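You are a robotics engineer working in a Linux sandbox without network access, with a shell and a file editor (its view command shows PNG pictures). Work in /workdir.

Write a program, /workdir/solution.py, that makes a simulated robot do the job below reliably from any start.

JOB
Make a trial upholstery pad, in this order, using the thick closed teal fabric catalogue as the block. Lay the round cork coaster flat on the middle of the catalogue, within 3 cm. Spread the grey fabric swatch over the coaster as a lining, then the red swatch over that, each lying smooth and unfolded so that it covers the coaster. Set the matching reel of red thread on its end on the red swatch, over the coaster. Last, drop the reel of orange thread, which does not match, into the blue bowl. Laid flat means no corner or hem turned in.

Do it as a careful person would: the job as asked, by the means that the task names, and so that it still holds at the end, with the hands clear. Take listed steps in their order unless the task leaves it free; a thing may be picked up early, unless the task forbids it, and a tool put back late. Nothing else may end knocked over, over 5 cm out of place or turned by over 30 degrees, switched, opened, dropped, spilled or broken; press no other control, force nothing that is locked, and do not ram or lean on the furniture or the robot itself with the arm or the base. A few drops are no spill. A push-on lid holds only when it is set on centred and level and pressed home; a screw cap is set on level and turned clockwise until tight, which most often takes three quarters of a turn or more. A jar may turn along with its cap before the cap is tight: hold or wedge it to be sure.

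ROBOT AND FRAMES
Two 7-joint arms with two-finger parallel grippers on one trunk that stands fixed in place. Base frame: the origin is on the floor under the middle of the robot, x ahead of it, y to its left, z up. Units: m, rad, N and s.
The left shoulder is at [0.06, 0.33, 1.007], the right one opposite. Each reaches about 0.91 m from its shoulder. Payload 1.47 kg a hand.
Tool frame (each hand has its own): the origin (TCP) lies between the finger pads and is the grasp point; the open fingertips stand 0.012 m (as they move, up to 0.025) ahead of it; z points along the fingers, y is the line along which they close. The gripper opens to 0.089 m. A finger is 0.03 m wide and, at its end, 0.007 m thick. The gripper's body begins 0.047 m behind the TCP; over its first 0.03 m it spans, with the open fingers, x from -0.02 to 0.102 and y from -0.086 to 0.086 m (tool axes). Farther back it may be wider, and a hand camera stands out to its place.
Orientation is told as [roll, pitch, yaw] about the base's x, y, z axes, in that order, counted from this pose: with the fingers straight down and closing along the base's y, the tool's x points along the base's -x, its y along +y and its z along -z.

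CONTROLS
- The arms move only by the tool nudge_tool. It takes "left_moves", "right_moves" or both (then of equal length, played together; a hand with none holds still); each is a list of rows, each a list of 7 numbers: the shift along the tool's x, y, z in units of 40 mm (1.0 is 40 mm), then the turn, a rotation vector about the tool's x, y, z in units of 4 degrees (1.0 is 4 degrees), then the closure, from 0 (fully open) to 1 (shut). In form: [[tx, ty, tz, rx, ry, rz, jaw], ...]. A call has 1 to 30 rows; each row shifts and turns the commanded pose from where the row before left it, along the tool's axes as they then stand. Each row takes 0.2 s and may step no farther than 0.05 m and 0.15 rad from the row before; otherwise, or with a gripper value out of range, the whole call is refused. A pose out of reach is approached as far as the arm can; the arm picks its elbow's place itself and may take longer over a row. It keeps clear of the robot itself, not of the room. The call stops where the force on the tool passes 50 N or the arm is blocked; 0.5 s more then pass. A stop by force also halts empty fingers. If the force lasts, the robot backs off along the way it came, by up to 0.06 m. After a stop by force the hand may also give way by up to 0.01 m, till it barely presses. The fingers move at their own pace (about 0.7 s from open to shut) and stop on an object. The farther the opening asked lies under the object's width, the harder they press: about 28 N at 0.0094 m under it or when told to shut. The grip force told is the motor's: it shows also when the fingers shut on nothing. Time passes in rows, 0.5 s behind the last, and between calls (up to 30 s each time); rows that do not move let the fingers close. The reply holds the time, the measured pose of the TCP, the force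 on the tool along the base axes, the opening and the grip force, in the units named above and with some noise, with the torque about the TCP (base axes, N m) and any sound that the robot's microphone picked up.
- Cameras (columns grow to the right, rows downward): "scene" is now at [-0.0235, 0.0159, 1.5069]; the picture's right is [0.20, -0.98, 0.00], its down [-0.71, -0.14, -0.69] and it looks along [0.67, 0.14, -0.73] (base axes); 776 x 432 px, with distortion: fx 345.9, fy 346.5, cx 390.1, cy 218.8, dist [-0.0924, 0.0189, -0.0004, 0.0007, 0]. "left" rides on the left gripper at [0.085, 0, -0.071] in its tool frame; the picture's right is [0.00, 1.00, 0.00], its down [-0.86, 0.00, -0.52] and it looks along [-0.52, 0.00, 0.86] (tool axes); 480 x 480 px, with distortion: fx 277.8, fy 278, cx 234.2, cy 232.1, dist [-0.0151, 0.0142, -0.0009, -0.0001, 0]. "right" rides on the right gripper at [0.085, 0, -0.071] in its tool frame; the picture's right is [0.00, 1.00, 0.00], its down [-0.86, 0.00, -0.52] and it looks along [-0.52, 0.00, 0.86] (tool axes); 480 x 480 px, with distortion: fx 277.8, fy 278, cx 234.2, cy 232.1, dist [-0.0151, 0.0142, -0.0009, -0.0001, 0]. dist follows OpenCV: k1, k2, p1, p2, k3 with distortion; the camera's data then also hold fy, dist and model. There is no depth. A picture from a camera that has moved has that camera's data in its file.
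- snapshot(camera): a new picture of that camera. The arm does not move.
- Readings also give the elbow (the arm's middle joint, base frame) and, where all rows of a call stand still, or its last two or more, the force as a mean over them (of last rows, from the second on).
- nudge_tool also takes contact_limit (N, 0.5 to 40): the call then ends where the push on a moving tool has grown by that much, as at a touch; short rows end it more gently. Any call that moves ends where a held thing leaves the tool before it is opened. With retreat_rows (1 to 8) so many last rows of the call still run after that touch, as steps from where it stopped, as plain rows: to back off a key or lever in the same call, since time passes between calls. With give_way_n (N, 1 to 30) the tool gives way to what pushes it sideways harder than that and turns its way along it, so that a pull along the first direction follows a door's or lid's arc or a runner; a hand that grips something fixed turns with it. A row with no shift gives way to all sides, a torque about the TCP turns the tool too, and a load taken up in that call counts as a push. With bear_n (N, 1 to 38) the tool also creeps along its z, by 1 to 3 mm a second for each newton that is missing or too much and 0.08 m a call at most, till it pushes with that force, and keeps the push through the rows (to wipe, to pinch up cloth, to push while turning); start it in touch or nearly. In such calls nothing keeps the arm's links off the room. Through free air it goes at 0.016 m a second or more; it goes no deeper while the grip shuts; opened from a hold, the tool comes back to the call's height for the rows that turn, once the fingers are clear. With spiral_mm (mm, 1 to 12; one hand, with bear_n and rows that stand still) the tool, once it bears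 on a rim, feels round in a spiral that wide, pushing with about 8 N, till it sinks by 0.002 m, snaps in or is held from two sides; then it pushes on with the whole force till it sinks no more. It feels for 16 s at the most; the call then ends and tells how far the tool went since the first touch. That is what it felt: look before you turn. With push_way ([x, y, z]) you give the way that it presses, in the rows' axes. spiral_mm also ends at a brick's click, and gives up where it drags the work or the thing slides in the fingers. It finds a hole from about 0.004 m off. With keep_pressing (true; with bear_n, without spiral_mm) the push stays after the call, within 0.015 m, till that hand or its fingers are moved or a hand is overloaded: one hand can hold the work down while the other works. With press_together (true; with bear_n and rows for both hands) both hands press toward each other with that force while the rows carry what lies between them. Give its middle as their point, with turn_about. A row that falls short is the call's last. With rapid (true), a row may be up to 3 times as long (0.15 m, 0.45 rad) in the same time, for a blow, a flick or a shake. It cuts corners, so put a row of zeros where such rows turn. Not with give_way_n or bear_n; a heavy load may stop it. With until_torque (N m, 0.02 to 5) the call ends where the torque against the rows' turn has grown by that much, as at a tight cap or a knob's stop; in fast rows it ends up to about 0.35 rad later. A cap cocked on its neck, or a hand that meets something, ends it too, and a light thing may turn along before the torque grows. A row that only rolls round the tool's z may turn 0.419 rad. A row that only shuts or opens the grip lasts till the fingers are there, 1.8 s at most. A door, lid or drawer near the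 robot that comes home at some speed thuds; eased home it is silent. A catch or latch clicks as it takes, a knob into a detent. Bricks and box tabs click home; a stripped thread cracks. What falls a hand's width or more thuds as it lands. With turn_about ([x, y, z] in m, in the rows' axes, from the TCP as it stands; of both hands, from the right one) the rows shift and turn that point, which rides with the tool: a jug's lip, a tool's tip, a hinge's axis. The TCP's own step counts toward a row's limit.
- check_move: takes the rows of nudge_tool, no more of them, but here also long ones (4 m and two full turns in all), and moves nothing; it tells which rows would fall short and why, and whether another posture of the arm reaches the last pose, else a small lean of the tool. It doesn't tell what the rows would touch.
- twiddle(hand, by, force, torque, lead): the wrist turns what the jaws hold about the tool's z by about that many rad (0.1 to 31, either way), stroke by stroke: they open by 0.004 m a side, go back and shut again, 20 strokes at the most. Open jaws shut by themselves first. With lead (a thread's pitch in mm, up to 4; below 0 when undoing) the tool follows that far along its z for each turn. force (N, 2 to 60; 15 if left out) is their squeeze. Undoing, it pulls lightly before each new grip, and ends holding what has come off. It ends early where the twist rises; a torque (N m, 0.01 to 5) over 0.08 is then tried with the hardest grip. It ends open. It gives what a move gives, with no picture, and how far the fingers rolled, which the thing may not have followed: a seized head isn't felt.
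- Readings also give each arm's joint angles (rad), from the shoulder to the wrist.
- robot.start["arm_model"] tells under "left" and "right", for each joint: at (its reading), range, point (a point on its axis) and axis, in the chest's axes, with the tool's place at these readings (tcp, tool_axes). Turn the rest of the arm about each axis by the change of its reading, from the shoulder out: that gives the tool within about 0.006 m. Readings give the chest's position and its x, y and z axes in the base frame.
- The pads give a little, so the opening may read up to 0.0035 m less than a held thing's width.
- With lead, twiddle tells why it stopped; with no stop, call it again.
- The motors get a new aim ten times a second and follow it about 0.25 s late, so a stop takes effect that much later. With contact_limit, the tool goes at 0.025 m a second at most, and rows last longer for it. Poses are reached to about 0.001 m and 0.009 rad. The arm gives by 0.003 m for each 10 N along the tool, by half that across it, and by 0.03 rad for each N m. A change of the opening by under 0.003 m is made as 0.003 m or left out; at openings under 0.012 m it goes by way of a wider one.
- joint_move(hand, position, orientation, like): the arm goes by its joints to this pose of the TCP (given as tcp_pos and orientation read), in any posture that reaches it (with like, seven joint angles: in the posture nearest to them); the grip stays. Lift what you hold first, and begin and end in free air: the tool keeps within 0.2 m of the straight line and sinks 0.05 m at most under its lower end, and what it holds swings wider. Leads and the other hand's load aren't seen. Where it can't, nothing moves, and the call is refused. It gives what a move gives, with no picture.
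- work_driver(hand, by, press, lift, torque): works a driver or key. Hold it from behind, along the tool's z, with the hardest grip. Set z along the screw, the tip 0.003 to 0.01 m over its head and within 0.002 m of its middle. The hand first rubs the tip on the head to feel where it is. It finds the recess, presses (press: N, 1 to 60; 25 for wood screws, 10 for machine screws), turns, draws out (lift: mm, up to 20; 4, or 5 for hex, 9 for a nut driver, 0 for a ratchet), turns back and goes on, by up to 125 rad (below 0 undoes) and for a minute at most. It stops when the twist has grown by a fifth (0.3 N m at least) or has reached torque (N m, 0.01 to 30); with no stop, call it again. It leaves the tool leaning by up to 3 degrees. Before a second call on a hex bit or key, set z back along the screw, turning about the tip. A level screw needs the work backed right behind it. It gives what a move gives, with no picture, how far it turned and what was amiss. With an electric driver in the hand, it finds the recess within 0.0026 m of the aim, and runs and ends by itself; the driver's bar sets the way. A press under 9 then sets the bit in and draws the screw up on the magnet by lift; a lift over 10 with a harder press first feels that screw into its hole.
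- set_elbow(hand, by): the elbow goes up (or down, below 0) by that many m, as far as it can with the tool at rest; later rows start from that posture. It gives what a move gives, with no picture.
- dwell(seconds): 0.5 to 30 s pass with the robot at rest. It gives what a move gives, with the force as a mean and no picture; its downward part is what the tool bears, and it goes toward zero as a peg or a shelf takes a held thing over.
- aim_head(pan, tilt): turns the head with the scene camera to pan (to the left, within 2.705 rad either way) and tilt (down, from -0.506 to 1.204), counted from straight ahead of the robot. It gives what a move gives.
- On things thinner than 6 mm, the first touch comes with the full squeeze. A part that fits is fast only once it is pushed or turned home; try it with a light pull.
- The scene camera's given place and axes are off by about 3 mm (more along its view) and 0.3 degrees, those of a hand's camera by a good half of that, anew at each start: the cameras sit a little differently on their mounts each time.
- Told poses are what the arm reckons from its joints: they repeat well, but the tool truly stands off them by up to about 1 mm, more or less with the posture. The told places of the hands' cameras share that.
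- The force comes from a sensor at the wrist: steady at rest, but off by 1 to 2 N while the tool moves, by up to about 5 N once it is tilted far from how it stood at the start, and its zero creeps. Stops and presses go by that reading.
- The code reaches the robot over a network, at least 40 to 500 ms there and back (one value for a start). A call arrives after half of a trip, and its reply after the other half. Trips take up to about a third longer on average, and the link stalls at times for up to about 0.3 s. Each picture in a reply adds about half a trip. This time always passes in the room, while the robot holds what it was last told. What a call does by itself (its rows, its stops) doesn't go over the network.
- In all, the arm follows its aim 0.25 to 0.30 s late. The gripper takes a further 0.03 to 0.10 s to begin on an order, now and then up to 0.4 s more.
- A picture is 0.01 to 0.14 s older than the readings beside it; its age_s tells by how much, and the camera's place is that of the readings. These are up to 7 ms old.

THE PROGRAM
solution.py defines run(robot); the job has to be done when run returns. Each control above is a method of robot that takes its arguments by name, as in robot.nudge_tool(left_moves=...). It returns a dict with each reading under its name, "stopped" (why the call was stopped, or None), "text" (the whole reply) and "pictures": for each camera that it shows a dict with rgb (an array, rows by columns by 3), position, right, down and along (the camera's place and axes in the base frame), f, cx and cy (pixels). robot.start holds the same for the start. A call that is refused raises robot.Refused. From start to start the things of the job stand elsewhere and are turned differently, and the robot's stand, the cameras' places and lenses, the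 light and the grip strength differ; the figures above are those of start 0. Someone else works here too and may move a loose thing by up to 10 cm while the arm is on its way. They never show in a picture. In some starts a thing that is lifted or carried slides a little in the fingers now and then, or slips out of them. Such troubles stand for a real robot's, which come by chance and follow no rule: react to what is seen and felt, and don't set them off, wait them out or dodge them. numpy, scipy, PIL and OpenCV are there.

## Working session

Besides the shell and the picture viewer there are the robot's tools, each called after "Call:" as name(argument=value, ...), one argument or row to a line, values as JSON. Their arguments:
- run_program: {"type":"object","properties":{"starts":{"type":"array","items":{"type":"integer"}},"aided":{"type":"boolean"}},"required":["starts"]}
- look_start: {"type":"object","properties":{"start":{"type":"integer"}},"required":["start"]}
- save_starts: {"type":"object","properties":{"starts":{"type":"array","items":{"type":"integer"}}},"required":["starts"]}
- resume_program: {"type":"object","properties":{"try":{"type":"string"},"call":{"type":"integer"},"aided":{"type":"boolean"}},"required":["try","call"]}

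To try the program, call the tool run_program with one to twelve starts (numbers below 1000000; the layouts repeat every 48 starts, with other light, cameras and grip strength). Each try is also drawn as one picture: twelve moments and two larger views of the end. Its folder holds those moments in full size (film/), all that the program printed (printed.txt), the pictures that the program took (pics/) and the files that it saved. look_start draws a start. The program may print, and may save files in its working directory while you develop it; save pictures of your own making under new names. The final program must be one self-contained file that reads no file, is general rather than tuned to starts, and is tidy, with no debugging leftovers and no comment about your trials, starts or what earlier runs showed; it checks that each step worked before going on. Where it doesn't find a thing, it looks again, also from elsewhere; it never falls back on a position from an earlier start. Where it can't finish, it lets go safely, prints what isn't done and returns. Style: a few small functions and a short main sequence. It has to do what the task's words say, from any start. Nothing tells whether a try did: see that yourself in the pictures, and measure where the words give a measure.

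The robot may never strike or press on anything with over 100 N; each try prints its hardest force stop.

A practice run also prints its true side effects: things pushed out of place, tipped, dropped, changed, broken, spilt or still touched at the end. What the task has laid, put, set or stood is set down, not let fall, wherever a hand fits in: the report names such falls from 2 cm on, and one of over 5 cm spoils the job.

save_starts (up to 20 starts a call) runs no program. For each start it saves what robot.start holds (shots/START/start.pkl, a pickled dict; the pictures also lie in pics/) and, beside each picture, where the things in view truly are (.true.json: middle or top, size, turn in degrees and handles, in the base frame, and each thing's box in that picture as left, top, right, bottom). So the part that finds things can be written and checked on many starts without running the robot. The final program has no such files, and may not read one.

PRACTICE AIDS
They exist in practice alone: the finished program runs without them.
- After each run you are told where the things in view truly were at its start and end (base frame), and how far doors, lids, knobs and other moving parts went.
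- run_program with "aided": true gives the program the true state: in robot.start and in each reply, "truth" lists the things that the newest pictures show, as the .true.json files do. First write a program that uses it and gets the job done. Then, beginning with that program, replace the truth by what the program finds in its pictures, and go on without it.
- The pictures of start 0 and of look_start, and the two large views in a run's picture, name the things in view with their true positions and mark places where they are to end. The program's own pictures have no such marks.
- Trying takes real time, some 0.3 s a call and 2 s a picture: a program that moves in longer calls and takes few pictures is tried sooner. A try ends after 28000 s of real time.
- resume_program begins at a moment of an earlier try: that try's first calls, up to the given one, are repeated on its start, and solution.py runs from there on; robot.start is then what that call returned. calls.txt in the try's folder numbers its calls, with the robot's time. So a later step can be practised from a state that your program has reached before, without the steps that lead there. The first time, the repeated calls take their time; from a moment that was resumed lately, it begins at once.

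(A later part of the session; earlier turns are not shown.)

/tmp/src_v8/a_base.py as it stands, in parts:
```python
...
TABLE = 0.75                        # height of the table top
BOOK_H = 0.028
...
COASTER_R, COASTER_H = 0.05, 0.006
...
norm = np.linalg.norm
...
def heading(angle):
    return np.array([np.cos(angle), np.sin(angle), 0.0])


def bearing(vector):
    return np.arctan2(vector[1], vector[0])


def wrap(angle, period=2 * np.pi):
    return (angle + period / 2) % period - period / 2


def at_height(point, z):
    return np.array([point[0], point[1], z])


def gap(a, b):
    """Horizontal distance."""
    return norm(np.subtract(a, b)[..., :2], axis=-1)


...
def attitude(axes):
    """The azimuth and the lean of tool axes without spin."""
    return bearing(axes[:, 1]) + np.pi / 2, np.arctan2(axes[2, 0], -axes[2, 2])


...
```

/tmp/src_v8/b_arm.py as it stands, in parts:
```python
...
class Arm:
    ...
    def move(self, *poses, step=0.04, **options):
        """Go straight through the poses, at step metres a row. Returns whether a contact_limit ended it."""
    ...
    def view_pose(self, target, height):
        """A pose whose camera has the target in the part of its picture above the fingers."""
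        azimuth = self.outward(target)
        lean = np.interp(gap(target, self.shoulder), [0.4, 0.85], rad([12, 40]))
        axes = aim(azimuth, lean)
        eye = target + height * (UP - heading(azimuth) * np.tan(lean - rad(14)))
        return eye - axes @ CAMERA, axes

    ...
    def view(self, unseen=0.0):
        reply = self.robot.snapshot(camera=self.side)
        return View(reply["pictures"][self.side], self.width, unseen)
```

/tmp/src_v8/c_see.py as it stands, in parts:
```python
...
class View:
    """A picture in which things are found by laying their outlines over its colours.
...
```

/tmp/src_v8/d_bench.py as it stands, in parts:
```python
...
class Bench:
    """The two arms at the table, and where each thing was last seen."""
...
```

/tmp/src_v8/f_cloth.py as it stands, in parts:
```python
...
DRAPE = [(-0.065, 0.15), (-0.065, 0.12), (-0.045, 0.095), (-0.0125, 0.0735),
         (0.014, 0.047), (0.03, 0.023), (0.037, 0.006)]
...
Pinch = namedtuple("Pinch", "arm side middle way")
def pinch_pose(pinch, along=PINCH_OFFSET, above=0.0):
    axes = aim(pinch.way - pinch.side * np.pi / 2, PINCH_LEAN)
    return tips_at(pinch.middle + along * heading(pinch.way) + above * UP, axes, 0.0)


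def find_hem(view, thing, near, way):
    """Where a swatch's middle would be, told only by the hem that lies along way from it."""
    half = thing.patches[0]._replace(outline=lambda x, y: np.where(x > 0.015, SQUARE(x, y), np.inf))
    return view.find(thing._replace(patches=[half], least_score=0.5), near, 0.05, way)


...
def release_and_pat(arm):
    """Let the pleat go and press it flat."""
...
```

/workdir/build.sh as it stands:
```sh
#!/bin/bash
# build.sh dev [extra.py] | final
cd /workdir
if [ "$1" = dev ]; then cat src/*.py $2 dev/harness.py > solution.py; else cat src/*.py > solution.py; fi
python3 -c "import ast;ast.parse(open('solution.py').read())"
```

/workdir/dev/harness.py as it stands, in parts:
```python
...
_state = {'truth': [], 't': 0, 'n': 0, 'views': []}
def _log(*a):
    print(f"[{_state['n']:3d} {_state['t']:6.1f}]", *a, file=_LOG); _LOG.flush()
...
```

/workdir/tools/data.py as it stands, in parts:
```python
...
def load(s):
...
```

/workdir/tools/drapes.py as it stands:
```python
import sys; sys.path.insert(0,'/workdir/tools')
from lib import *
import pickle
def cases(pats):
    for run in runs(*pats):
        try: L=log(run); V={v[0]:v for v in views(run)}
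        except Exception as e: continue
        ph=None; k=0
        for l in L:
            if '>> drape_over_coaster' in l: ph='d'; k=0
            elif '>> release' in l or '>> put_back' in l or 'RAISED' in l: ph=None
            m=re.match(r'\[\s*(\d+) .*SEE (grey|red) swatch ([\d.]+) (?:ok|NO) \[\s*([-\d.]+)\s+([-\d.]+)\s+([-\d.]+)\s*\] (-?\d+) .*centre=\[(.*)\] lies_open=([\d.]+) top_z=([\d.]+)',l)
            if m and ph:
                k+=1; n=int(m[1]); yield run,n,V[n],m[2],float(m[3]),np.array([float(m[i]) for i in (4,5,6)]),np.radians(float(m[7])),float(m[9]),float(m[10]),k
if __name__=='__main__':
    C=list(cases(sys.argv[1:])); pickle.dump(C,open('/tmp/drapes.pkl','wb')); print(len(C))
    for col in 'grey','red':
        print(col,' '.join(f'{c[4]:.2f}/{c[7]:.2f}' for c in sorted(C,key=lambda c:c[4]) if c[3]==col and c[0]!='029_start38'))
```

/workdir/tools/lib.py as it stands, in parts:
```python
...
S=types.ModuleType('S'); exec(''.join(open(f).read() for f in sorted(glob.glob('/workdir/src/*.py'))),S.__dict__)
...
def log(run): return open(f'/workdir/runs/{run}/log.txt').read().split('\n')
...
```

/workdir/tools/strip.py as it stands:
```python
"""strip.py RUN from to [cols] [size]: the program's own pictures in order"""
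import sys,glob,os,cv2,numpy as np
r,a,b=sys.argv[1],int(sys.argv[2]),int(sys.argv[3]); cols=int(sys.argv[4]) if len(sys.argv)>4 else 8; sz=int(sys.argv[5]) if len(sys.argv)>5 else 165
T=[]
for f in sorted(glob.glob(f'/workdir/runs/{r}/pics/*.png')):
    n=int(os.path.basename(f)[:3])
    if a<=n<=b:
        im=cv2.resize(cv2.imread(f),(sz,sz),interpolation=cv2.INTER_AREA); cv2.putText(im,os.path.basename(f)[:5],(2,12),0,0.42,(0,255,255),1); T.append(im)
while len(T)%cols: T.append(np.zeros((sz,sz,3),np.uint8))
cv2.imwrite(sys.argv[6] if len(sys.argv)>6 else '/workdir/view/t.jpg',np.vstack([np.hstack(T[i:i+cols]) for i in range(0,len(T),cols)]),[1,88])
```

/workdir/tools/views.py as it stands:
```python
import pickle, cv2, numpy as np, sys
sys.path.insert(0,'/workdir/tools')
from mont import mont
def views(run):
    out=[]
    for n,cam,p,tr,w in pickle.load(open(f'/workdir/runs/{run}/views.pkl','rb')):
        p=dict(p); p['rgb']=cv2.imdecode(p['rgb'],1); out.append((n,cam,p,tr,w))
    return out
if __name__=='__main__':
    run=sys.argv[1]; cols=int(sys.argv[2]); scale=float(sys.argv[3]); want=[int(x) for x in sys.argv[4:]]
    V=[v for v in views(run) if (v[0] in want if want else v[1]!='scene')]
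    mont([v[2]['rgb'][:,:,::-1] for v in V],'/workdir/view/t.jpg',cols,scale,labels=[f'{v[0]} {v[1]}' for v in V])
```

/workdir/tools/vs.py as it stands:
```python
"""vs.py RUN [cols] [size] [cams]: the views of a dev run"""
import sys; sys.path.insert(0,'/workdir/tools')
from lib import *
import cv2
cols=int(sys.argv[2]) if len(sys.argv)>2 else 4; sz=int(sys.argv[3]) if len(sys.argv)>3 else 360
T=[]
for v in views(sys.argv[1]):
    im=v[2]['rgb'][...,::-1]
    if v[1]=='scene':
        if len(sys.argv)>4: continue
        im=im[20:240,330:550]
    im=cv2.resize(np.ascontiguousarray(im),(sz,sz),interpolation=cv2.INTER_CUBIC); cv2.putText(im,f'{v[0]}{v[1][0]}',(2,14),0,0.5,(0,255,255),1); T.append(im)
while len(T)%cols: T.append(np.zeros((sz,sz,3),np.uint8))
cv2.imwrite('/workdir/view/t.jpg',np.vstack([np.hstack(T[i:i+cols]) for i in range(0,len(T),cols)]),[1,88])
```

View /workdir/view/t.jpg

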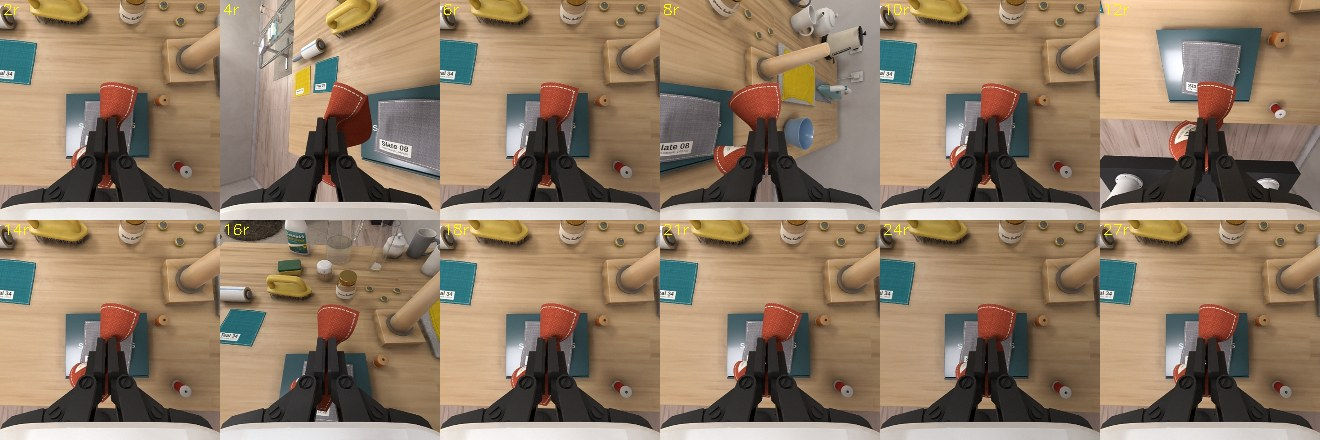

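```bash
cd /workdir && cat > dev/y6.py <<'E'

def _look(robot, arm, note, at):
    arm.view()
    for t in _state['truth']:
        if t['name'] == 'fabric swatch' and gap(t['centre'], at) < 0.08:
            c = np.array(t['own_corners']); _log('LOOK', note, t['centre'], 'open', t['lies_open'], 'top', t['top_z'], 'sides', np.round(1000 * norm(c - np.roll(c, -1, 0), axis=1)))
def _experiment(robot):
    bench = Bench(robot); arm = bench.right; bench.parked = {bench.left}
    arm.opening = 0.0
    az = attitude(arm.axes)[0]; way = az - np.pi / 2
    tips = arm.pos + arm.axes @ [-0.015, 0, 0.0244]
    take = Pinch(arm, -1, at_height(tips + 0.01 * heading(way), TABLE), way)
    arm.move(pinch_pose(take, *DRAPE[0]), step=0.02)
    for p in DRAPE[1:]:
        arm.move(pinch_pose(take, *p), step=0.01); _look(robot, arm, str(p), take.middle)
    release_and_pat(arm)
    arm.move(arm.view_pose(take.middle, 0.28)); _look(robot, arm, 'released', take.middle)
def _verdict(robot): pass
E
./build.sh dev dev/y6.py
```

```text
(no output)
```

Call:
resume_program(
  try="055_start227",
  call=99,
  aided=true,
)

```text
start 227: the program ran to its end; ended at 222 s after 21 calls; force stops 0; side effects: none; picture: runs/061_start227/film.png
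truly, at the start (base frame, m): coaster middle [0.652, 0.364, 0.753], turned -45.0 degrees; fabric catalogue middle [0.617, -0.039, 0.764], turned -88.0 degrees; fabric swatch middle [0.796, 0.089, 0.751], its own corners [[0.729, 0.153, 0.751], [0.733, 0.024, 0.751], [0.862, 0.026, 0.751], [0.858, 0.155, 0.751]], 100% lying open; coaster top [0.652, 0.364, 0.756], turned -45.0 degrees; fabric swatch middle [0.796, -0.071, 0.751], its own corners [[0.734, -0.003, 0.752], [0.728, -0.132, 0.751], [0.857, -0.139, 0.751], [0.863, -0.01, 0.751]], 100% lying open; thread spool middle [0.509, -0.239, 0.771], turned -77.0 degrees; thread spool middle [0.687, -0.186, 0.771], turned -9.0 degrees; slop bowl middle [0.574, -0.454, 0.793], turned -9.0 degrees; fabric catalogue cover middle [0.621, -0.039, 0.776], turned to -0.0 degrees (shut 0.0, open 178.0)
truly, at the end (base frame, m): fabric catalogue middle [0.617, -0.039, 0.764], turned -88.0 degrees; fabric swatch middle [0.615, -0.039, 0.783], its own corners [[0.557, 0.031, 0.779], [0.546, -0.098, 0.779], [0.675, -0.108, 0.779], [0.681, 0.021, 0.779]], 100% lying open; coaster top [0.62, -0.042, 0.784], turned -10.0 degrees; fabric swatch middle [0.79, -0.074, 0.752], its own corners [[0.722, -0.012, 0.753], [0.731, -0.141, 0.751], [0.855, -0.136, 0.751], [0.85, -0.007, 0.751]], 100% lying open; thread spool middle [0.509, -0.239, 0.771], turned -77.0 degrees; thread spool middle [0.687, -0.186, 0.771], turned -9.0 degrees; slop bowl middle [0.574, -0.454, 0.793], turned -9.0 degrees; fabric catalogue cover middle [0.621, -0.039, 0.776], turned to -0.0 degrees (shut 0.0, open 178.0); spare sofa leg middle [0.8, -0.26, 0.879], turned -86.0 degrees; spare corner block middle [0.8, -0.26, 0.769], turned -86.0 degrees;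 lid middle [0.94, -0.1, 0.839], turned -90.0 degrees; button jar middle [0.94, -0.1, 0.796], turned -90.0 degrees; sewing drawer middle [0.67, 0.047, 0.637], slid to 0.0 (shut 0.0, open 0.32); upholstery button middle [0.93, -0.25, 0.758], turned -90.0 degrees; upholstery button middle [0.98, -0.2, 0.758], turned -90.0 degrees; scrubbing brush middle [0.94, 0.103, 0.792], turned -94.0 degrees
truly, parts that move: fabric catalogue cover turns from 0 (shut) to 178 (open) degrees: -0 at the start, -0 to -0 on the way, -0 at the end; sewing drawer slides from 0 (shut) to 320 (open) mm: 0 at the start, 0 to 0 on the way, 0 at the end; dial turns from 0 (shut) to 355 (open) degrees: 0 at the start, 0 to 0 on the way, 0 at the end
```

```bash
cd /workdir && grep "LOOK\|Error\|REFUS" runs/061_start227/log.txt | cut -c1-260;  python3 tools/vs.py 061_start227 4 300
```

```text
[  3  200.6] LOOK (-0.065, 0.12) [0.802, -0.002, 0.837] open 0.27 top 0.883 sides [ 92. 119. 106.  95.]
[  5  202.5] LOOK (-0.045, 0.095) [0.8, -0.021, 0.813] open 0.26 top 0.858 sides [ 94. 119. 107.  98.]
[  7  204.5] LOOK (-0.0125, 0.0735) [0.794, -0.037, 0.802] open 0.42 top 0.838 sides [ 97. 122.  94. 111.]
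[  9  206.4] LOOK (0.014, 0.047) [0.787, -0.057, 0.785] open 0.64 top 0.817 sides [107. 118. 125.  92.]
[ 11  208.1] LOOK (0.03, 0.023) [0.792, -0.073, 0.765] open 0.78 top 0.799 sides [107. 110. 124. 128.]
[ 13  209.6] LOOK (0.037, 0.006) [0.792, -0.077, 0.758] open 0.81 top 0.795 sides [116. 103. 127. 128.]
[ 21  221.6] LOOK released [0.79, -0.074, 0.752] open 1.0 top 0.757 sides [129. 124. 129. 128.]
```

View /workdir/view/t.jpg

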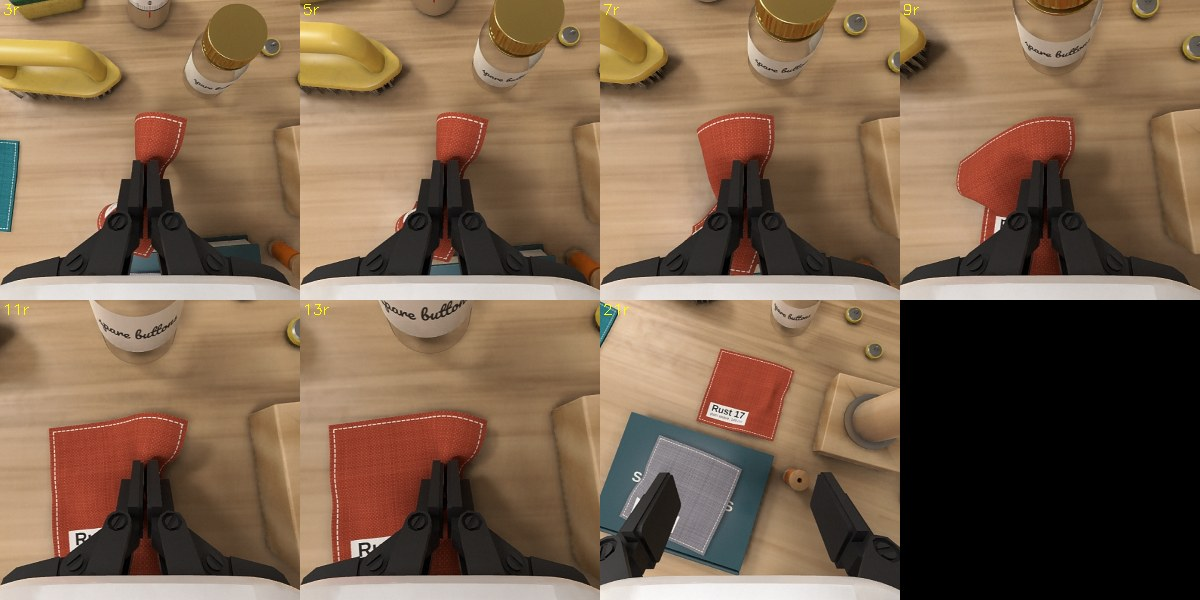

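```bash
cd /workdir && python3 tools/strip.py 054_start207 78 135 6 260; paste <(grep snapshot runs/054_start207/calls.txt | head -26) <(ls runs/054_start207/pics | grep png | grep -v ^000 | head -26) | sed -n 13,22p; grep -n "DRAPE = \|^DRAPE" -A1 dev/*.py | cut -c1-220 | head -20
```

```text
42 80.4 s snapshot	053_left.png
52 95.6 s snapshot	066_left.png
54 97.3 s snapshot	068_left.png
56 98.7 s snapshot	070_left.png
58 101.1 s snapshot	073_left.png
64 111.7 s snapshot	080_left.png
68 122.4 s snapshot	086_left.png
71 128.6 s snapshot	089_left.png
75 138.7 s snapshot	094_left.png
85 152.1 s snapshot	106_left.png
```

View /workdir/view/t.jpg

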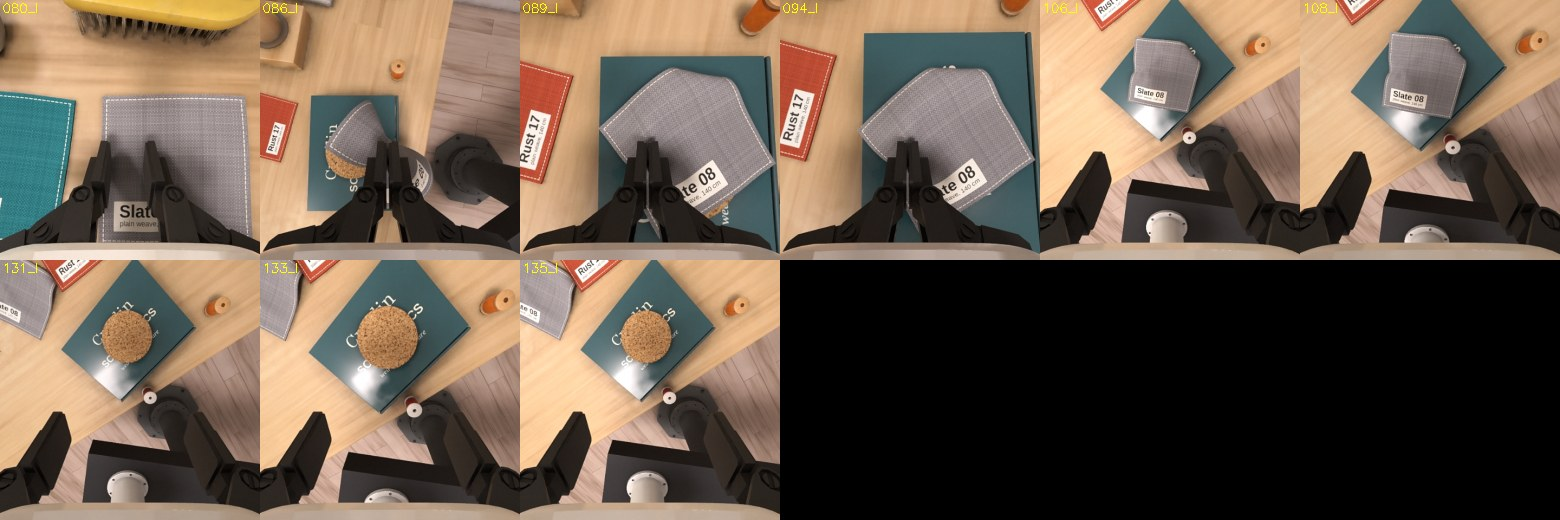

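```bash
cd /workdir && for d in $(ls runs | sed 's/_start.*//' | uniq | head -30); do f=$(ls -d runs/${d}_* | head -1); echo "$d $(grep -h -A1 '^DRAPE = \|def drape' $f/solution.py | tr -d '\n ' | cut -c1-150)"; done | uniq -f1; grep -n -i "drag\|arc" dev/e[3-8].py dev/x[1-8].py | cut -c1-200 | head -20
```

```text
002 
015 DRAPE=[(-0.065,0.12),(-0.045,0.095),(-0.0125,0.0735),(0.014,0.047),(0.03,0.023),(0.037,0.006)]--defdrape(pinch,goal):"""Landthefreehemfirstanddrawthes
019 DRAPE=[(-0.065,0.15),(-0.065,0.12),(-0.045,0.095),(-0.0125,0.0735),(0.014,0.047),(0.03,0.023),(0.037,0.006)]QUARTERS=rad([0,90,180,270])--defdrape(pin
024 DRAPE=[(-0.065,0.15),(-0.065,0.12),(-0.045,0.095),(-0.0125,0.0735),(0.014,0.047),(0.03,0.023),(0.037,0.006)]--defdrape(pinch):"""Landthefreehemfirstan
dev/e3.py:10:        L.send([[0.05, 0, 0, 0, 0, 0, L.jaw]] * 6, bear_n=f, keep_pressing=True); L.show('drag')
dev/e5.py:11:    az = np.arctan2(*(goal - c)[1::-1]); u = vec(az)
dev/x4.py:3:    """drag the coaster by pressing on its top"""grep: runs/002_start1/solution.py: No such file or directory
```

```bash
cd /workdir && cat > dev/y7.py <<'E'

def _look(robot, arm, note, at):
    arm.view()
    for t in _state['truth']:
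        if t['name'] == 'fabric swatch' and gap(t['centre'], at) < 0.08:
            c = np.array(t['own_corners']); _log('LOOK', note, np.round(1000 * (np.array(t['centre']) - at)), 'open', t['lies_open'], 'top', t['top_z'], 'sides', np.round(1000 * norm(c - np.roll(c, -1, 0), axis=1)), np.round(1000 * (c - at)[:, :2]).ravel())
_PATH = [(-0.10, 0.15), (-0.10, 0.115), (-0.08, 0.09), (-0.04, 0.075), (-0.0125, 0.065), (0.014, 0.047), (0.03, 0.023), (0.037, 0.006)]
def _experiment(robot):
    bench = Bench(robot); arm = min(bench.arms, key=lambda a: a.width); bench.parked = set(bench.arms) - {arm}
    arm.opening = 0.0; side = arm.sign
    az = attitude(arm.axes)[0]; way = az + side * np.pi / 2
    tips = arm.pos + arm.axes @ [-0.015, 0, 0.0244]
    lay = Pinch(arm, side, at_height(tips + 0.065 * heading(way), TABLE + BOOK_H + COASTER_H), way)
    _look(robot, arm, 'hang', lay.middle)
    arm.move(pinch_pose(lay, *_PATH[0]), step=0.02)
    arm.move(*[pinch_pose(lay, *p) for p in _PATH[1:]], step=0.01); _look(robot, arm, 'down', lay.middle)
    release_and_pat(arm)
    arm.move(arm.view_pose(lay.middle, 0.28)); _look(robot, arm, 'released', lay.middle)
def _verdict(robot): pass
E
./build.sh dev dev/y7.py
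```

```text
(no output)
```

Call:
resume_program(
  try="055_start227",
  call=101,
  aided=true,
)

```text
start 227: the program ran to its end; ended at 220 s after 12 calls; force stops 0; side effects: none; picture: runs/062_start227/film.png
truly, at the start (base frame, m): coaster middle [0.652, 0.364, 0.753], turned -45.0 degrees; fabric catalogue middle [0.617, -0.039, 0.764], turned -88.0 degrees; fabric swatch middle [0.796, 0.089, 0.751], its own corners [[0.729, 0.153, 0.751], [0.733, 0.024, 0.751], [0.862, 0.026, 0.751], [0.858, 0.155, 0.751]], 100% lying open; coaster top [0.652, 0.364, 0.756], turned -45.0 degrees; fabric swatch middle [0.796, -0.071, 0.751], its own corners [[0.734, -0.003, 0.752], [0.728, -0.132, 0.751], [0.857, -0.139, 0.751], [0.863, -0.01, 0.751]], 100% lying open; thread spool middle [0.509, -0.239, 0.771], turned -77.0 degrees; thread spool middle [0.687, -0.186, 0.771], turned -9.0 degrees; slop bowl middle [0.574, -0.454, 0.793], turned -9.0 degrees; fabric catalogue cover middle [0.621, -0.039, 0.776], turned to -0.0 degrees (shut 0.0, open 178.0)
truly, at the end (base frame, m): fabric catalogue middle [0.617, -0.039, 0.764], turned -88.0 degrees; fabric swatch middle [0.615, -0.039, 0.783], its own corners [[0.557, 0.032, 0.779], [0.546, -0.097, 0.779], [0.674, -0.108, 0.779], [0.681, 0.021, 0.779]], 100% lying open; coaster top [0.62, -0.042, 0.784], turned -10.0 degrees; fabric swatch middle [0.615, -0.046, 0.786], its own corners [[0.546, 0.014, 0.78], [0.558, -0.114, 0.779], [0.68, -0.108, 0.78], [0.674, 0.021, 0.781]], 100% lying open; thread spool middle [0.509, -0.239, 0.771], turned -77.0 degrees; thread spool middle [0.687, -0.186, 0.771], turned -9.0 degrees; slop bowl middle [0.574, -0.454, 0.793], turned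 -9.0 degrees; fabric catalogue cover middle [0.621, -0.039, 0.776], turned to -0.0 degrees (shut 0.0, open 178.0); spare corner block middle [0.8, -0.26, 0.769], turned -86.0 degrees; sewing drawer middle [0.67, 0.047, 0.637], slid to 0.0 (shut 0.0, open 0.32); lid middle [0.94, -0.1, 0.839], turned -90.0 degrees
truly, parts that move: fabric catalogue cover turns from 0 (shut) to 178 (open) degrees: -0 at the start, -0 to -0 on the way, -0 at the end; sewing drawer slides from 0 (shut) to 320 (open) mm: 0 at the start, 0 to 0 on the way, 0 at the end; dial turns from 0 (shut) to 355 (open) degrees: 0 at the start, 0 to 0 on the way, 0 at the end; sticky lint roll turns from 0 (shut) to 360 (open) degrees: -0 at the start, -0 to -0 on the way, -0 at the end
```

Call:
resume_program(
  try="054_start207",
  call=68,
  aided=true,
)

```text
start 207: the program ran to its end; ended at 140 s after 12 calls; force stops 0; side effects: none; picture: runs/063_start207/film.png
truly, at the start (base frame, m): coaster middle [0.28, 0.565, 0.753], turned 134.0 degrees; fabric catalogue middle [0.471, 0.449, 0.764], turned -31.0 degrees; fabric swatch middle [0.535, 0.662, 0.751], its own corners [[0.442, 0.659, 0.751], [0.537, 0.571, 0.751], [0.626, 0.663, 0.751], [0.532, 0.752, 0.751]], 100% lying open; coaster top [0.28, 0.565, 0.756], turned 134.0 degrees; fabric swatch middle [0.648, 0.548, 0.751], its own corners [[0.556, 0.553, 0.752], [0.643, 0.457, 0.751], [0.74, 0.544, 0.751], [0.652, 0.639, 0.751]], 100% lying open; thread spool middle [0.377, 0.337, 0.771], turned 26.0 degrees; thread spool middle [0.578, 0.246, 0.771], turned -45.0 degrees; slop bowl middle [0.807, 0.107, 0.793], turned 171.0 degrees
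truly, at the end (base frame, m): coaster middle [0.491, 0.408, 0.781], turned 147.0 degrees; fabric catalogue middle [0.489, 0.407, 0.764], turned -33.0 degrees; fabric swatch middle [0.507, 0.397, 0.784], its own corners [[0.452, 0.469, 0.779], [0.436, 0.341, 0.779], [0.565, 0.327, 0.779], [0.573, 0.457, 0.779]], 100% lying open; coaster top [0.491, 0.408, 0.784], turned 147.0 degrees; fabric swatch middle [0.648, 0.548, 0.751], its own corners [[0.556, 0.553, 0.752], [0.643, 0.457, 0.751], [0.74, 0.544, 0.751], [0.652, 0.639, 0.751]], 100% lying open; thread spool middle [0.377, 0.337, 0.771], turned 26.0 degrees; thread spool middle [0.578, 0.246, 0.771], turned -45.0 degrees; slop bowl middle [0.807, 0.107, 0.793], turned 171.0 degrees; fabric catalogue cover middle [0.491, 0.41, 0.776], turned to -0.0 degrees (shut 0.0, open 178.0); sewing drawer middle [0.476, 0.543, 0.637], slid to 0.0 (shut 0.0, open 0.32); spare sofa leg middle [0.785, 0.418, 0.879], turned -41.0 degrees; spare corner block middle [0.785, 0.418, 0.769], turned -41.0 degrees; fabric swatch middle [0.422, 0.775, 0.751], its own corners [[0.33, 0.782, 0.751], [0.414, 0.684, 0.751], [0.513, 0.767, 0.751], [0.429, 0.865, 0.752]], 100% lying open
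truly, parts that move: fabric catalogue cover turns from 0 (shut) to 178 (open) degrees: -0 at the start, -0 to -0 on the way, -0 at the end; sewing drawer slides from 0 (shut) to 320 (open) mm: 0 at the start, 0 to 0 on the way, 0 at the end; sticky lint roll turns from 0 (shut) to 360 (open) degrees: -0 at the start, -0 to -0 on the way, -0 at the end; dial turns from 0 (shut) to 355 (open) degrees: 0 at the start, 0 to 0 on the way, 0 at the end
```

```bash
cd /workdir && cat > tools/two.sh <<'E'
#!/bin/bash
cd /workdir; i=0
for n in "$@"; do r=$(basename $(ls -d runs/${n}_*)); grep "LOOK\|Error\|REFUS" runs/$r/log.txt | cut -c13-260;  python3 tools/vs.py $r ${C:-3} 260; cp view/t.jpg /tmp/two$i.jpg; i=$((i+1)); done
python3 -c "
import cv2,numpy as np
cv2.imwrite('view/t.jpg',np.hstack([cv2.imread(f'/tmp/two{k}.jpg') for k in range($i)]),[1,88])"
E
chmod +x tools/two.sh; tools/two.sh 062 063
```

```text
 LOOK hang [-4.  2. -1.] open 1.0 top 0.789 sides [129. 129. 129. 124.] [-62.  72. -73. -57.  56. -67.  62.  62.]
 LOOK hang [  1.  69. 116.] open 0.27 top 0.947 sides [ 92. 118. 106.  94.] [-31. 100. -60.  63.  51.  37.  55.  62.]
 LOOK down [-4.  1. -1.] open 1.0 top 0.788 sides [129. 129. 129. 125.] [-63.  72. -73. -57.  56. -67.  62.  62.]
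 LOOK down [-2. -6.  8.] open 0.82 top 0.831 sides [122.  98. 126. 127.] [-72.  49. -39. -57.  53. -68.  55.  57.]
 LOOK released [-4.  2. -1.] open 1.0 top 0.788 sides [129. 128. 129. 124.] [-62.  73. -73. -56.  55. -67.  62.  62.]
 LOOK released [-4. -5.  2.] open 1.0 top 0.792 sides [129. 122. 129. 128.] [-73.  55. -61. -73.  61. -67.  55.  62.]
 LOOK hang [-29. -63. 111.] open 0.4 top 0.94 sides [106. 122. 109.  92.] [ -74.  -17.  -76. -102.   39.  -65.    8.  -16.]
 LOOK down [17. -7.  1.] open 0.97 top 0.795 sides [130. 129. 129. 112.] [-34.  66. -54. -62.  74. -77.  77.  52.]
 LOOK released [16. -9.  0.] open 1.0 top 0.79 sides [129. 130. 130. 122.] [-39.  63. -55. -65.  74. -79.  82.  51.]
```

View /workdir/view/t.jpg

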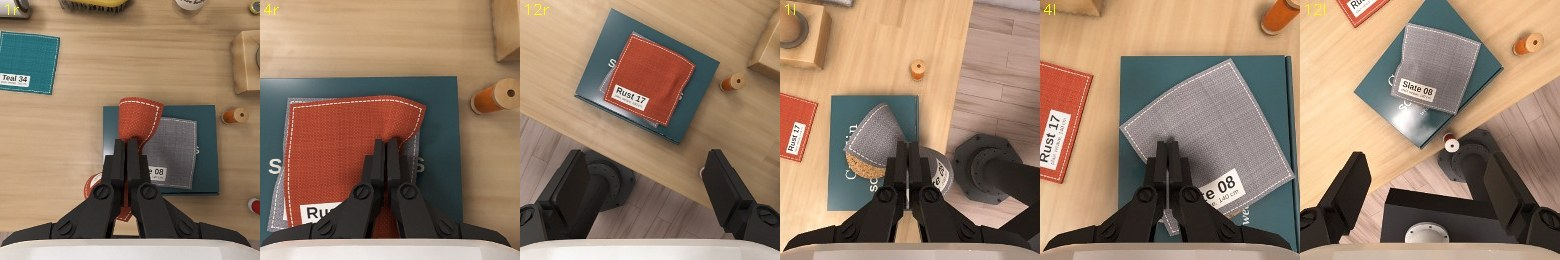

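```bash
cd /workdir && python3 tools/drapes.py 03 04 050 051 053 | head -1; cat > tools/hemturn.py <<'E'
import sys; sys.path.insert(0,'/workdir/tools')
from lib import *
import pickle
from multiprocessing import Pool
C=pickle.load(open('/tmp/drapes.pkl','rb'))
def job(c):
    run,n,v,col,score,at,turn,op,top,k=c
    thing=S.GREY if col=='grey' else S.RED
    p=v[2]; r=np.array(p['right']); az=S.bearing(r)+np.pi/2
    way=min((az+s*np.pi/2 for s in (1,-1)),key=lambda w:abs(S.wrap(w-turn)))
    ts=[t for t in v[3] if t['name']=='fabric swatch' and S.gap(t['centre'],at)<0.06]
    t=max(ts,key=lambda t:t['top_z'])
    cs=np.array(t['own_corners']); free=cs[np.argsort(-(cs-cs.mean(0))@S.heading(way))[:2]]
    e=free[0]-free[1]; nrm=np.cross(e,S.UP); nrm/=np.linalg.norm(nrm); nrm*=np.sign(nrm@S.heading(way))
    true=free.mean(0)-0.065*nrm; tt=np.degrees(S.wrap(S.bearing(nrm)-way))
    view=S.View(p,v[4],0.5); out=[]
    for turns in (30,80):
        f=S.find_hem(view,thing._replace(turns=turns,least_score=0),S.at_height(at,0.784),way)
        out.append((f.score,S.gap(f.at,true)*1000,np.degrees(S.wrap(f.turn-way))) if f else (0,0,0))
    return run,n,col,op,tt,np.linalg.norm(e)*1000,out
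R=Pool(6).map(job,C)
for r in R:
    a,b=r[-1]
    if abs(r[4])>19 or abs(a[2]-b[2])>3: print(r[0],r[1],r[2],r[3],'true turn %.0f chord %.0f'%r[4:6],' | '.join('%.2f err %.0f turn %.0f'%o for o in r[-1]))
print(len(R),[np.percentile([r[-1][k][1] for r in R],[50,90,99]) for k in (0,1)])
E
python3 tools/hemturn.py
```

```text
349
035_start38 56 grey 0.71 true turn -27 chord 121 0.71 err 30 turn -18 | 0.71 err 30 turn -18
035_start38 60 grey 0.7 true turn -26 chord 122 0.71 err 30 turn -16 | 0.71 err 30 turn -16
035_start38 207 grey 0.62 true turn -33 chord 123 0.70 err 33 turn -19 | 0.74 err 32 turn -23
035_start38 211 grey 0.64 true turn -29 chord 123 0.71 err 30 turn -19 | 0.72 err 29 turn -21
035_start38 260 grey 0.63 true turn -30 chord 119 0.70 err 28 turn -19 | 0.72 err 27 turn -21
035_start38 264 grey 0.62 true turn -31 chord 119 0.68 err 27 turn -19 | 0.71 err 25 turn -22
035_start38 424 grey 0.57 true turn -28 chord 121 0.70 err 25 turn -19 | 0.70 err 25 turn -20
035_start38 428 grey 0.58 true turn -24 chord 119 0.69 err 24 turn -18 | 0.69 err 24 turn -18
036_start22 120 red 0.67 true turn 16 chord 73 0.00 err 0 turn 0 | 0.62 err 8 turn -44
036_start24 96 red 0.91 true turn 18 chord 128 0.55 err 7 turn 9 | 0.57 err 12 turn -44
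036_start34 95 red 0.91 true turn 16 chord 128 0.56 err 3 turn 14 | 0.58 err 14 turn -44
036_start34 99 red 1.0 true turn 16 chord 128 0.56 err 5 turn 12 | 0.58 err 16 turn -44
036_start40 94 red 0.83 true turn 4 chord 108 0.52 err 7 turn 14 | 0.52 err 26 turn -28
036_start40 98 red 1.0 true turn 0 chord 102 0.52 err 14 turn 19 | 0.51 err 26 turn -29
036_start8 61 grey 0.91 true turn 21 chord 129 0.82 err 2 turn 19 | 0.84 err 2 turn 22
041_start100 64 grey 0.85 true turn 18 chord 128 0.57 err 1 turn 14 | 0.58 err 12 turn -44
041_start100 68 grey 0.83 true turn 18 chord 127 0.57 err 2 turn 14 | 0.60 err 12 turn -44
041_start101 96 red 0.88 true turn 20 chord 127 0.54 err 8 turn 12 | 0.60 err 7 turn -44
041_start101 100 red 1.0 true turn 17 chord 127 0.56 err 10 turn 7 | 0.58 err 8 turn -44
041_start105 98 red 0.93 true turn 12 chord 128 0.58 err 2 turn 9 | 0.59 err 14 turn -44
041_start105 102 red 1.0 true turn 14 chord 128 0.57 err 6 turn 4 | 0.59 err 14 turn -44
041_start107 122 red 1.0 true turn 10 chord 128 0.58 err 9 turn 3 | 0.59 err 16 turn -44
043_start112 64 grey 0.79 true turn -8 chord 113 0.51 err 7 turn -5 | 0.51 err 16 turn 24
043_start117 103 red 0.82 true turn 21 chord 127 0.53 err 5 turn 14 | 0.53 err 5 turn 14
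043_start117 107 red 0.99 true turn 22 chord 123 0.51 err 8 turn 11 | 0.62 err 9 turn -44
043_start117 111 red 0.99 true turn 18 chord 126 0.54 err 9 turn 7 | 0.59 err 13 turn -44
043_start118 99 red 0.84 true turn -20 chord 126 0.61 err 2 turn -19 | 0.64 err 5 turn -24
048_start127 74 grey 0.99 true turn 23 chord 129 0.81 err 4 turn 19 | 0.84 err 3 turn 23
048_start127 78 grey 1.0 true turn 28 chord 129 0.76 err 7 turn 19 | 0.83 err 4 turn 27
048_start128 122 grey 0.77 true turn 8 chord 119 0.61 err 28 turn 6 | 0.60 err 26 turn 44
048_start128 218 grey 0.66 true turn 17 chord 114 0.58 err 28 turn 12 | 0.57 err 29 turn 33
048_start128 222 grey 0.67 true turn 17 chord 114 0.58 err 28 turn 14 | 0.59 err 27 turn 44
048_start128 271 grey 0.64 true turn 13 chord 115 0.55 err 30 turn 8 | 0.55 err 32 turn 30
048_start128 275 grey 0.66 true turn 12 chord 114 0.55 err 31 turn 10 | 0.59 err 28 turn 44
048_start128 322 grey 0.52 true turn -13 chord 118 0.50 err 5 turn -19 | 0.51 err 9 turn -22
048_start128 326 grey 0.52 true turn -19 chord 124 0.59 err 19 turn -19 | 0.65 err 24 turn -32
048_start128 379 grey 0.56 true turn 22 chord 107 0.61 err 34 turn 19 | 0.61 err 31 turn 22
048_start128 383 grey 0.57 true turn 21 chord 108 0.61 err 33 turn 19 | 0.61 err 31 turn 21
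048_start128 432 grey 0.55 true turn 20 chord 110 0.61 err 28 turn 17 | 0.60 err 28 turn 21
048_start128 436 grey 0.57 true turn 20 chord 110 0.61 err 26 turn 18 | 0.61 err 26 turn 21
048_start129 67 grey 0.76 true turn -25 chord 121 0.00 err 0 turn 0 | 0.50 err 14 turn 44
048_start129 135 red 1.0 true turn 13 chord 128 0.59 err 7 turn 8 | 0.58 err 11 turn -44
048_start131 102 red 0.58 true turn 2 chord 79 0.00 err 0 turn 0 | 0.52 err 20 turn -35
048_start133 98 red 1.0 true turn 10 chord 77 0.00 err 0 turn 0 | 0.58 err 20 turn -44
049_start126 83 grey 0.89 true turn 21 chord 129 0.66 err 2 turn 19 | 0.70 err 6 turn 26
049_start126 87 grey 0.89 true turn 21 chord 128 0.71 err 2 turn 19 | 0.72 err 3 turn 21
049_start128 76 grey 0.89 true turn 50 chord 78 0.59 err 56 turn 19 | 0.60 err 55 turn 24
049_start128 80 grey 0.84 true turn 46 chord 69 0.58 err 65 turn 16 | 0.58 err 65 turn 16
049_start138 94 grey 0.98 true turn 28 chord 130 0.77 err 7 turn 19 | 0.86 err 4 turn 27
049_start138 98 grey 0.98 true turn 31 chord 129 0.75 err 9 turn 19 | 0.83 err 4 turn 29
049_start139 67 grey 0.92 true turn 23 chord 129 0.75 err 4 turn 19 | 0.80 err 3 turn 25
049_start139 71 grey 0.91 true turn 25 chord 129 0.73 err 6 turn 19 | 0.80 err 3 turn 27
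049_start143 106 red 0.88 true turn 18 chord 126 0.54 err 8 turn 12 | 0.59 err 14 turn -44
050_start146 150 red 0.69 true turn 32 chord 126 0.60 err 9 turn 19 | 0.70 err 7 turn 33
050_start146 154 red 1.0 true turn 31 chord 126 0.61 err 7 turn 19 | 0.67 err 6 turn 35
050_start146 237 red 0.68 true turn -15 chord 124 0.00 err 0 turn 0 | 0.52 err 10 turn -39
050_start146 241 red 1.0 true turn -15 chord 127 0.52 err 4 turn -19 | 0.53 err 11 turn -36
050_start146 245 red 1.0 true turn -16 chord 125 0.52 err 3 turn -19 | 0.53 err 5 turn -27
050_start146 249 red 1.0 true turn -15 chord 123 0.52 err 5 turn -19 | 0.53 err 12 turn -37
050_start146 283 red 0.7 true turn -14 chord 123 0.00 err 0 turn 0 | 0.53 err 12 turn -34
050_start146 287 red 1.0 true turn -16 chord 127 0.52 err 5 turn -19 | 0.54 err 12 turn -37
050_start146 291 red 1.0 true turn -16 chord 121 0.51 err 10 turn -19 | 0.56 err 15 turn -41
050_start146 295 red 1.0 true turn -15 chord 126 0.52 err 5 turn -19 | 0.54 err 10 turn -34
050_start146 329 red 0.73 true turn -10 chord 126 0.00 err 0 turn 0 | 0.52 err 18 turn -36
050_start146 365 red 0.79 true turn -15 chord 127 0.00 err 0 turn 0 | 0.55 err 22 turn -44
050_start146 401 red 0.71 true turn -15 chord 126 0.51 err 24 turn -1 | 0.52 err 9 turn -32
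050_start146 405 red 1.0 true turn -21 chord 126 0.53 err 9 turn -19 | 0.55 err 8 turn -31
050_start146 409 red 1.0 true turn -17 chord 126 0.51 err 25 turn -2 | 0.54 err 9 turn -34
050_start146 413 red 1.0 true turn -21 chord 126 0.53 err 9 turn -19 | 0.55 err 8 turn -30
050_start146 462 red 0.51 true turn -33 chord 71 0.00 err 0 turn 0 | 0.75 err 11 turn 41
050_start146 466 red 1.0 true turn 23 chord 63 0.00 err 0 turn 0 | 0.67 err 16 turn 41
050_start152 103 red 0.9 true turn 15 chord 129 0.57 err 6 turn 8 | 0.58 err 14 turn -44
050_start154 166 red 0.92 true turn 19 chord 128 0.54 err 4 turn 12 | 0.59 err 11 turn -44
050_start154 170 red 1.0 true turn 18 chord 129 0.55 err 7 turn 8 | 0.60 err 11 turn -44
053_start107 102 grey 0.9 true turn 24 chord 123 0.57 err 9 turn 19 | 0.59 err 14 turn -44
053_start107 106 grey 0.9 true turn 24 chord 123 0.61 err 12 turn -19 | 0.61 err 14 turn -21
053_start107 110 grey 0.9 true turn 25 chord 121 0.60 err 13 turn -17 | 0.60 err 13 turn -17
053_start147 94 grey 0.93 true turn 5 chord 123 0.57 err 5 turn 1 | 0.57 err 7 turn -43
349 [array([ 3.828, 10.955, 33.52 ]), array([ 4.107, 15.716, 32.724])]
```

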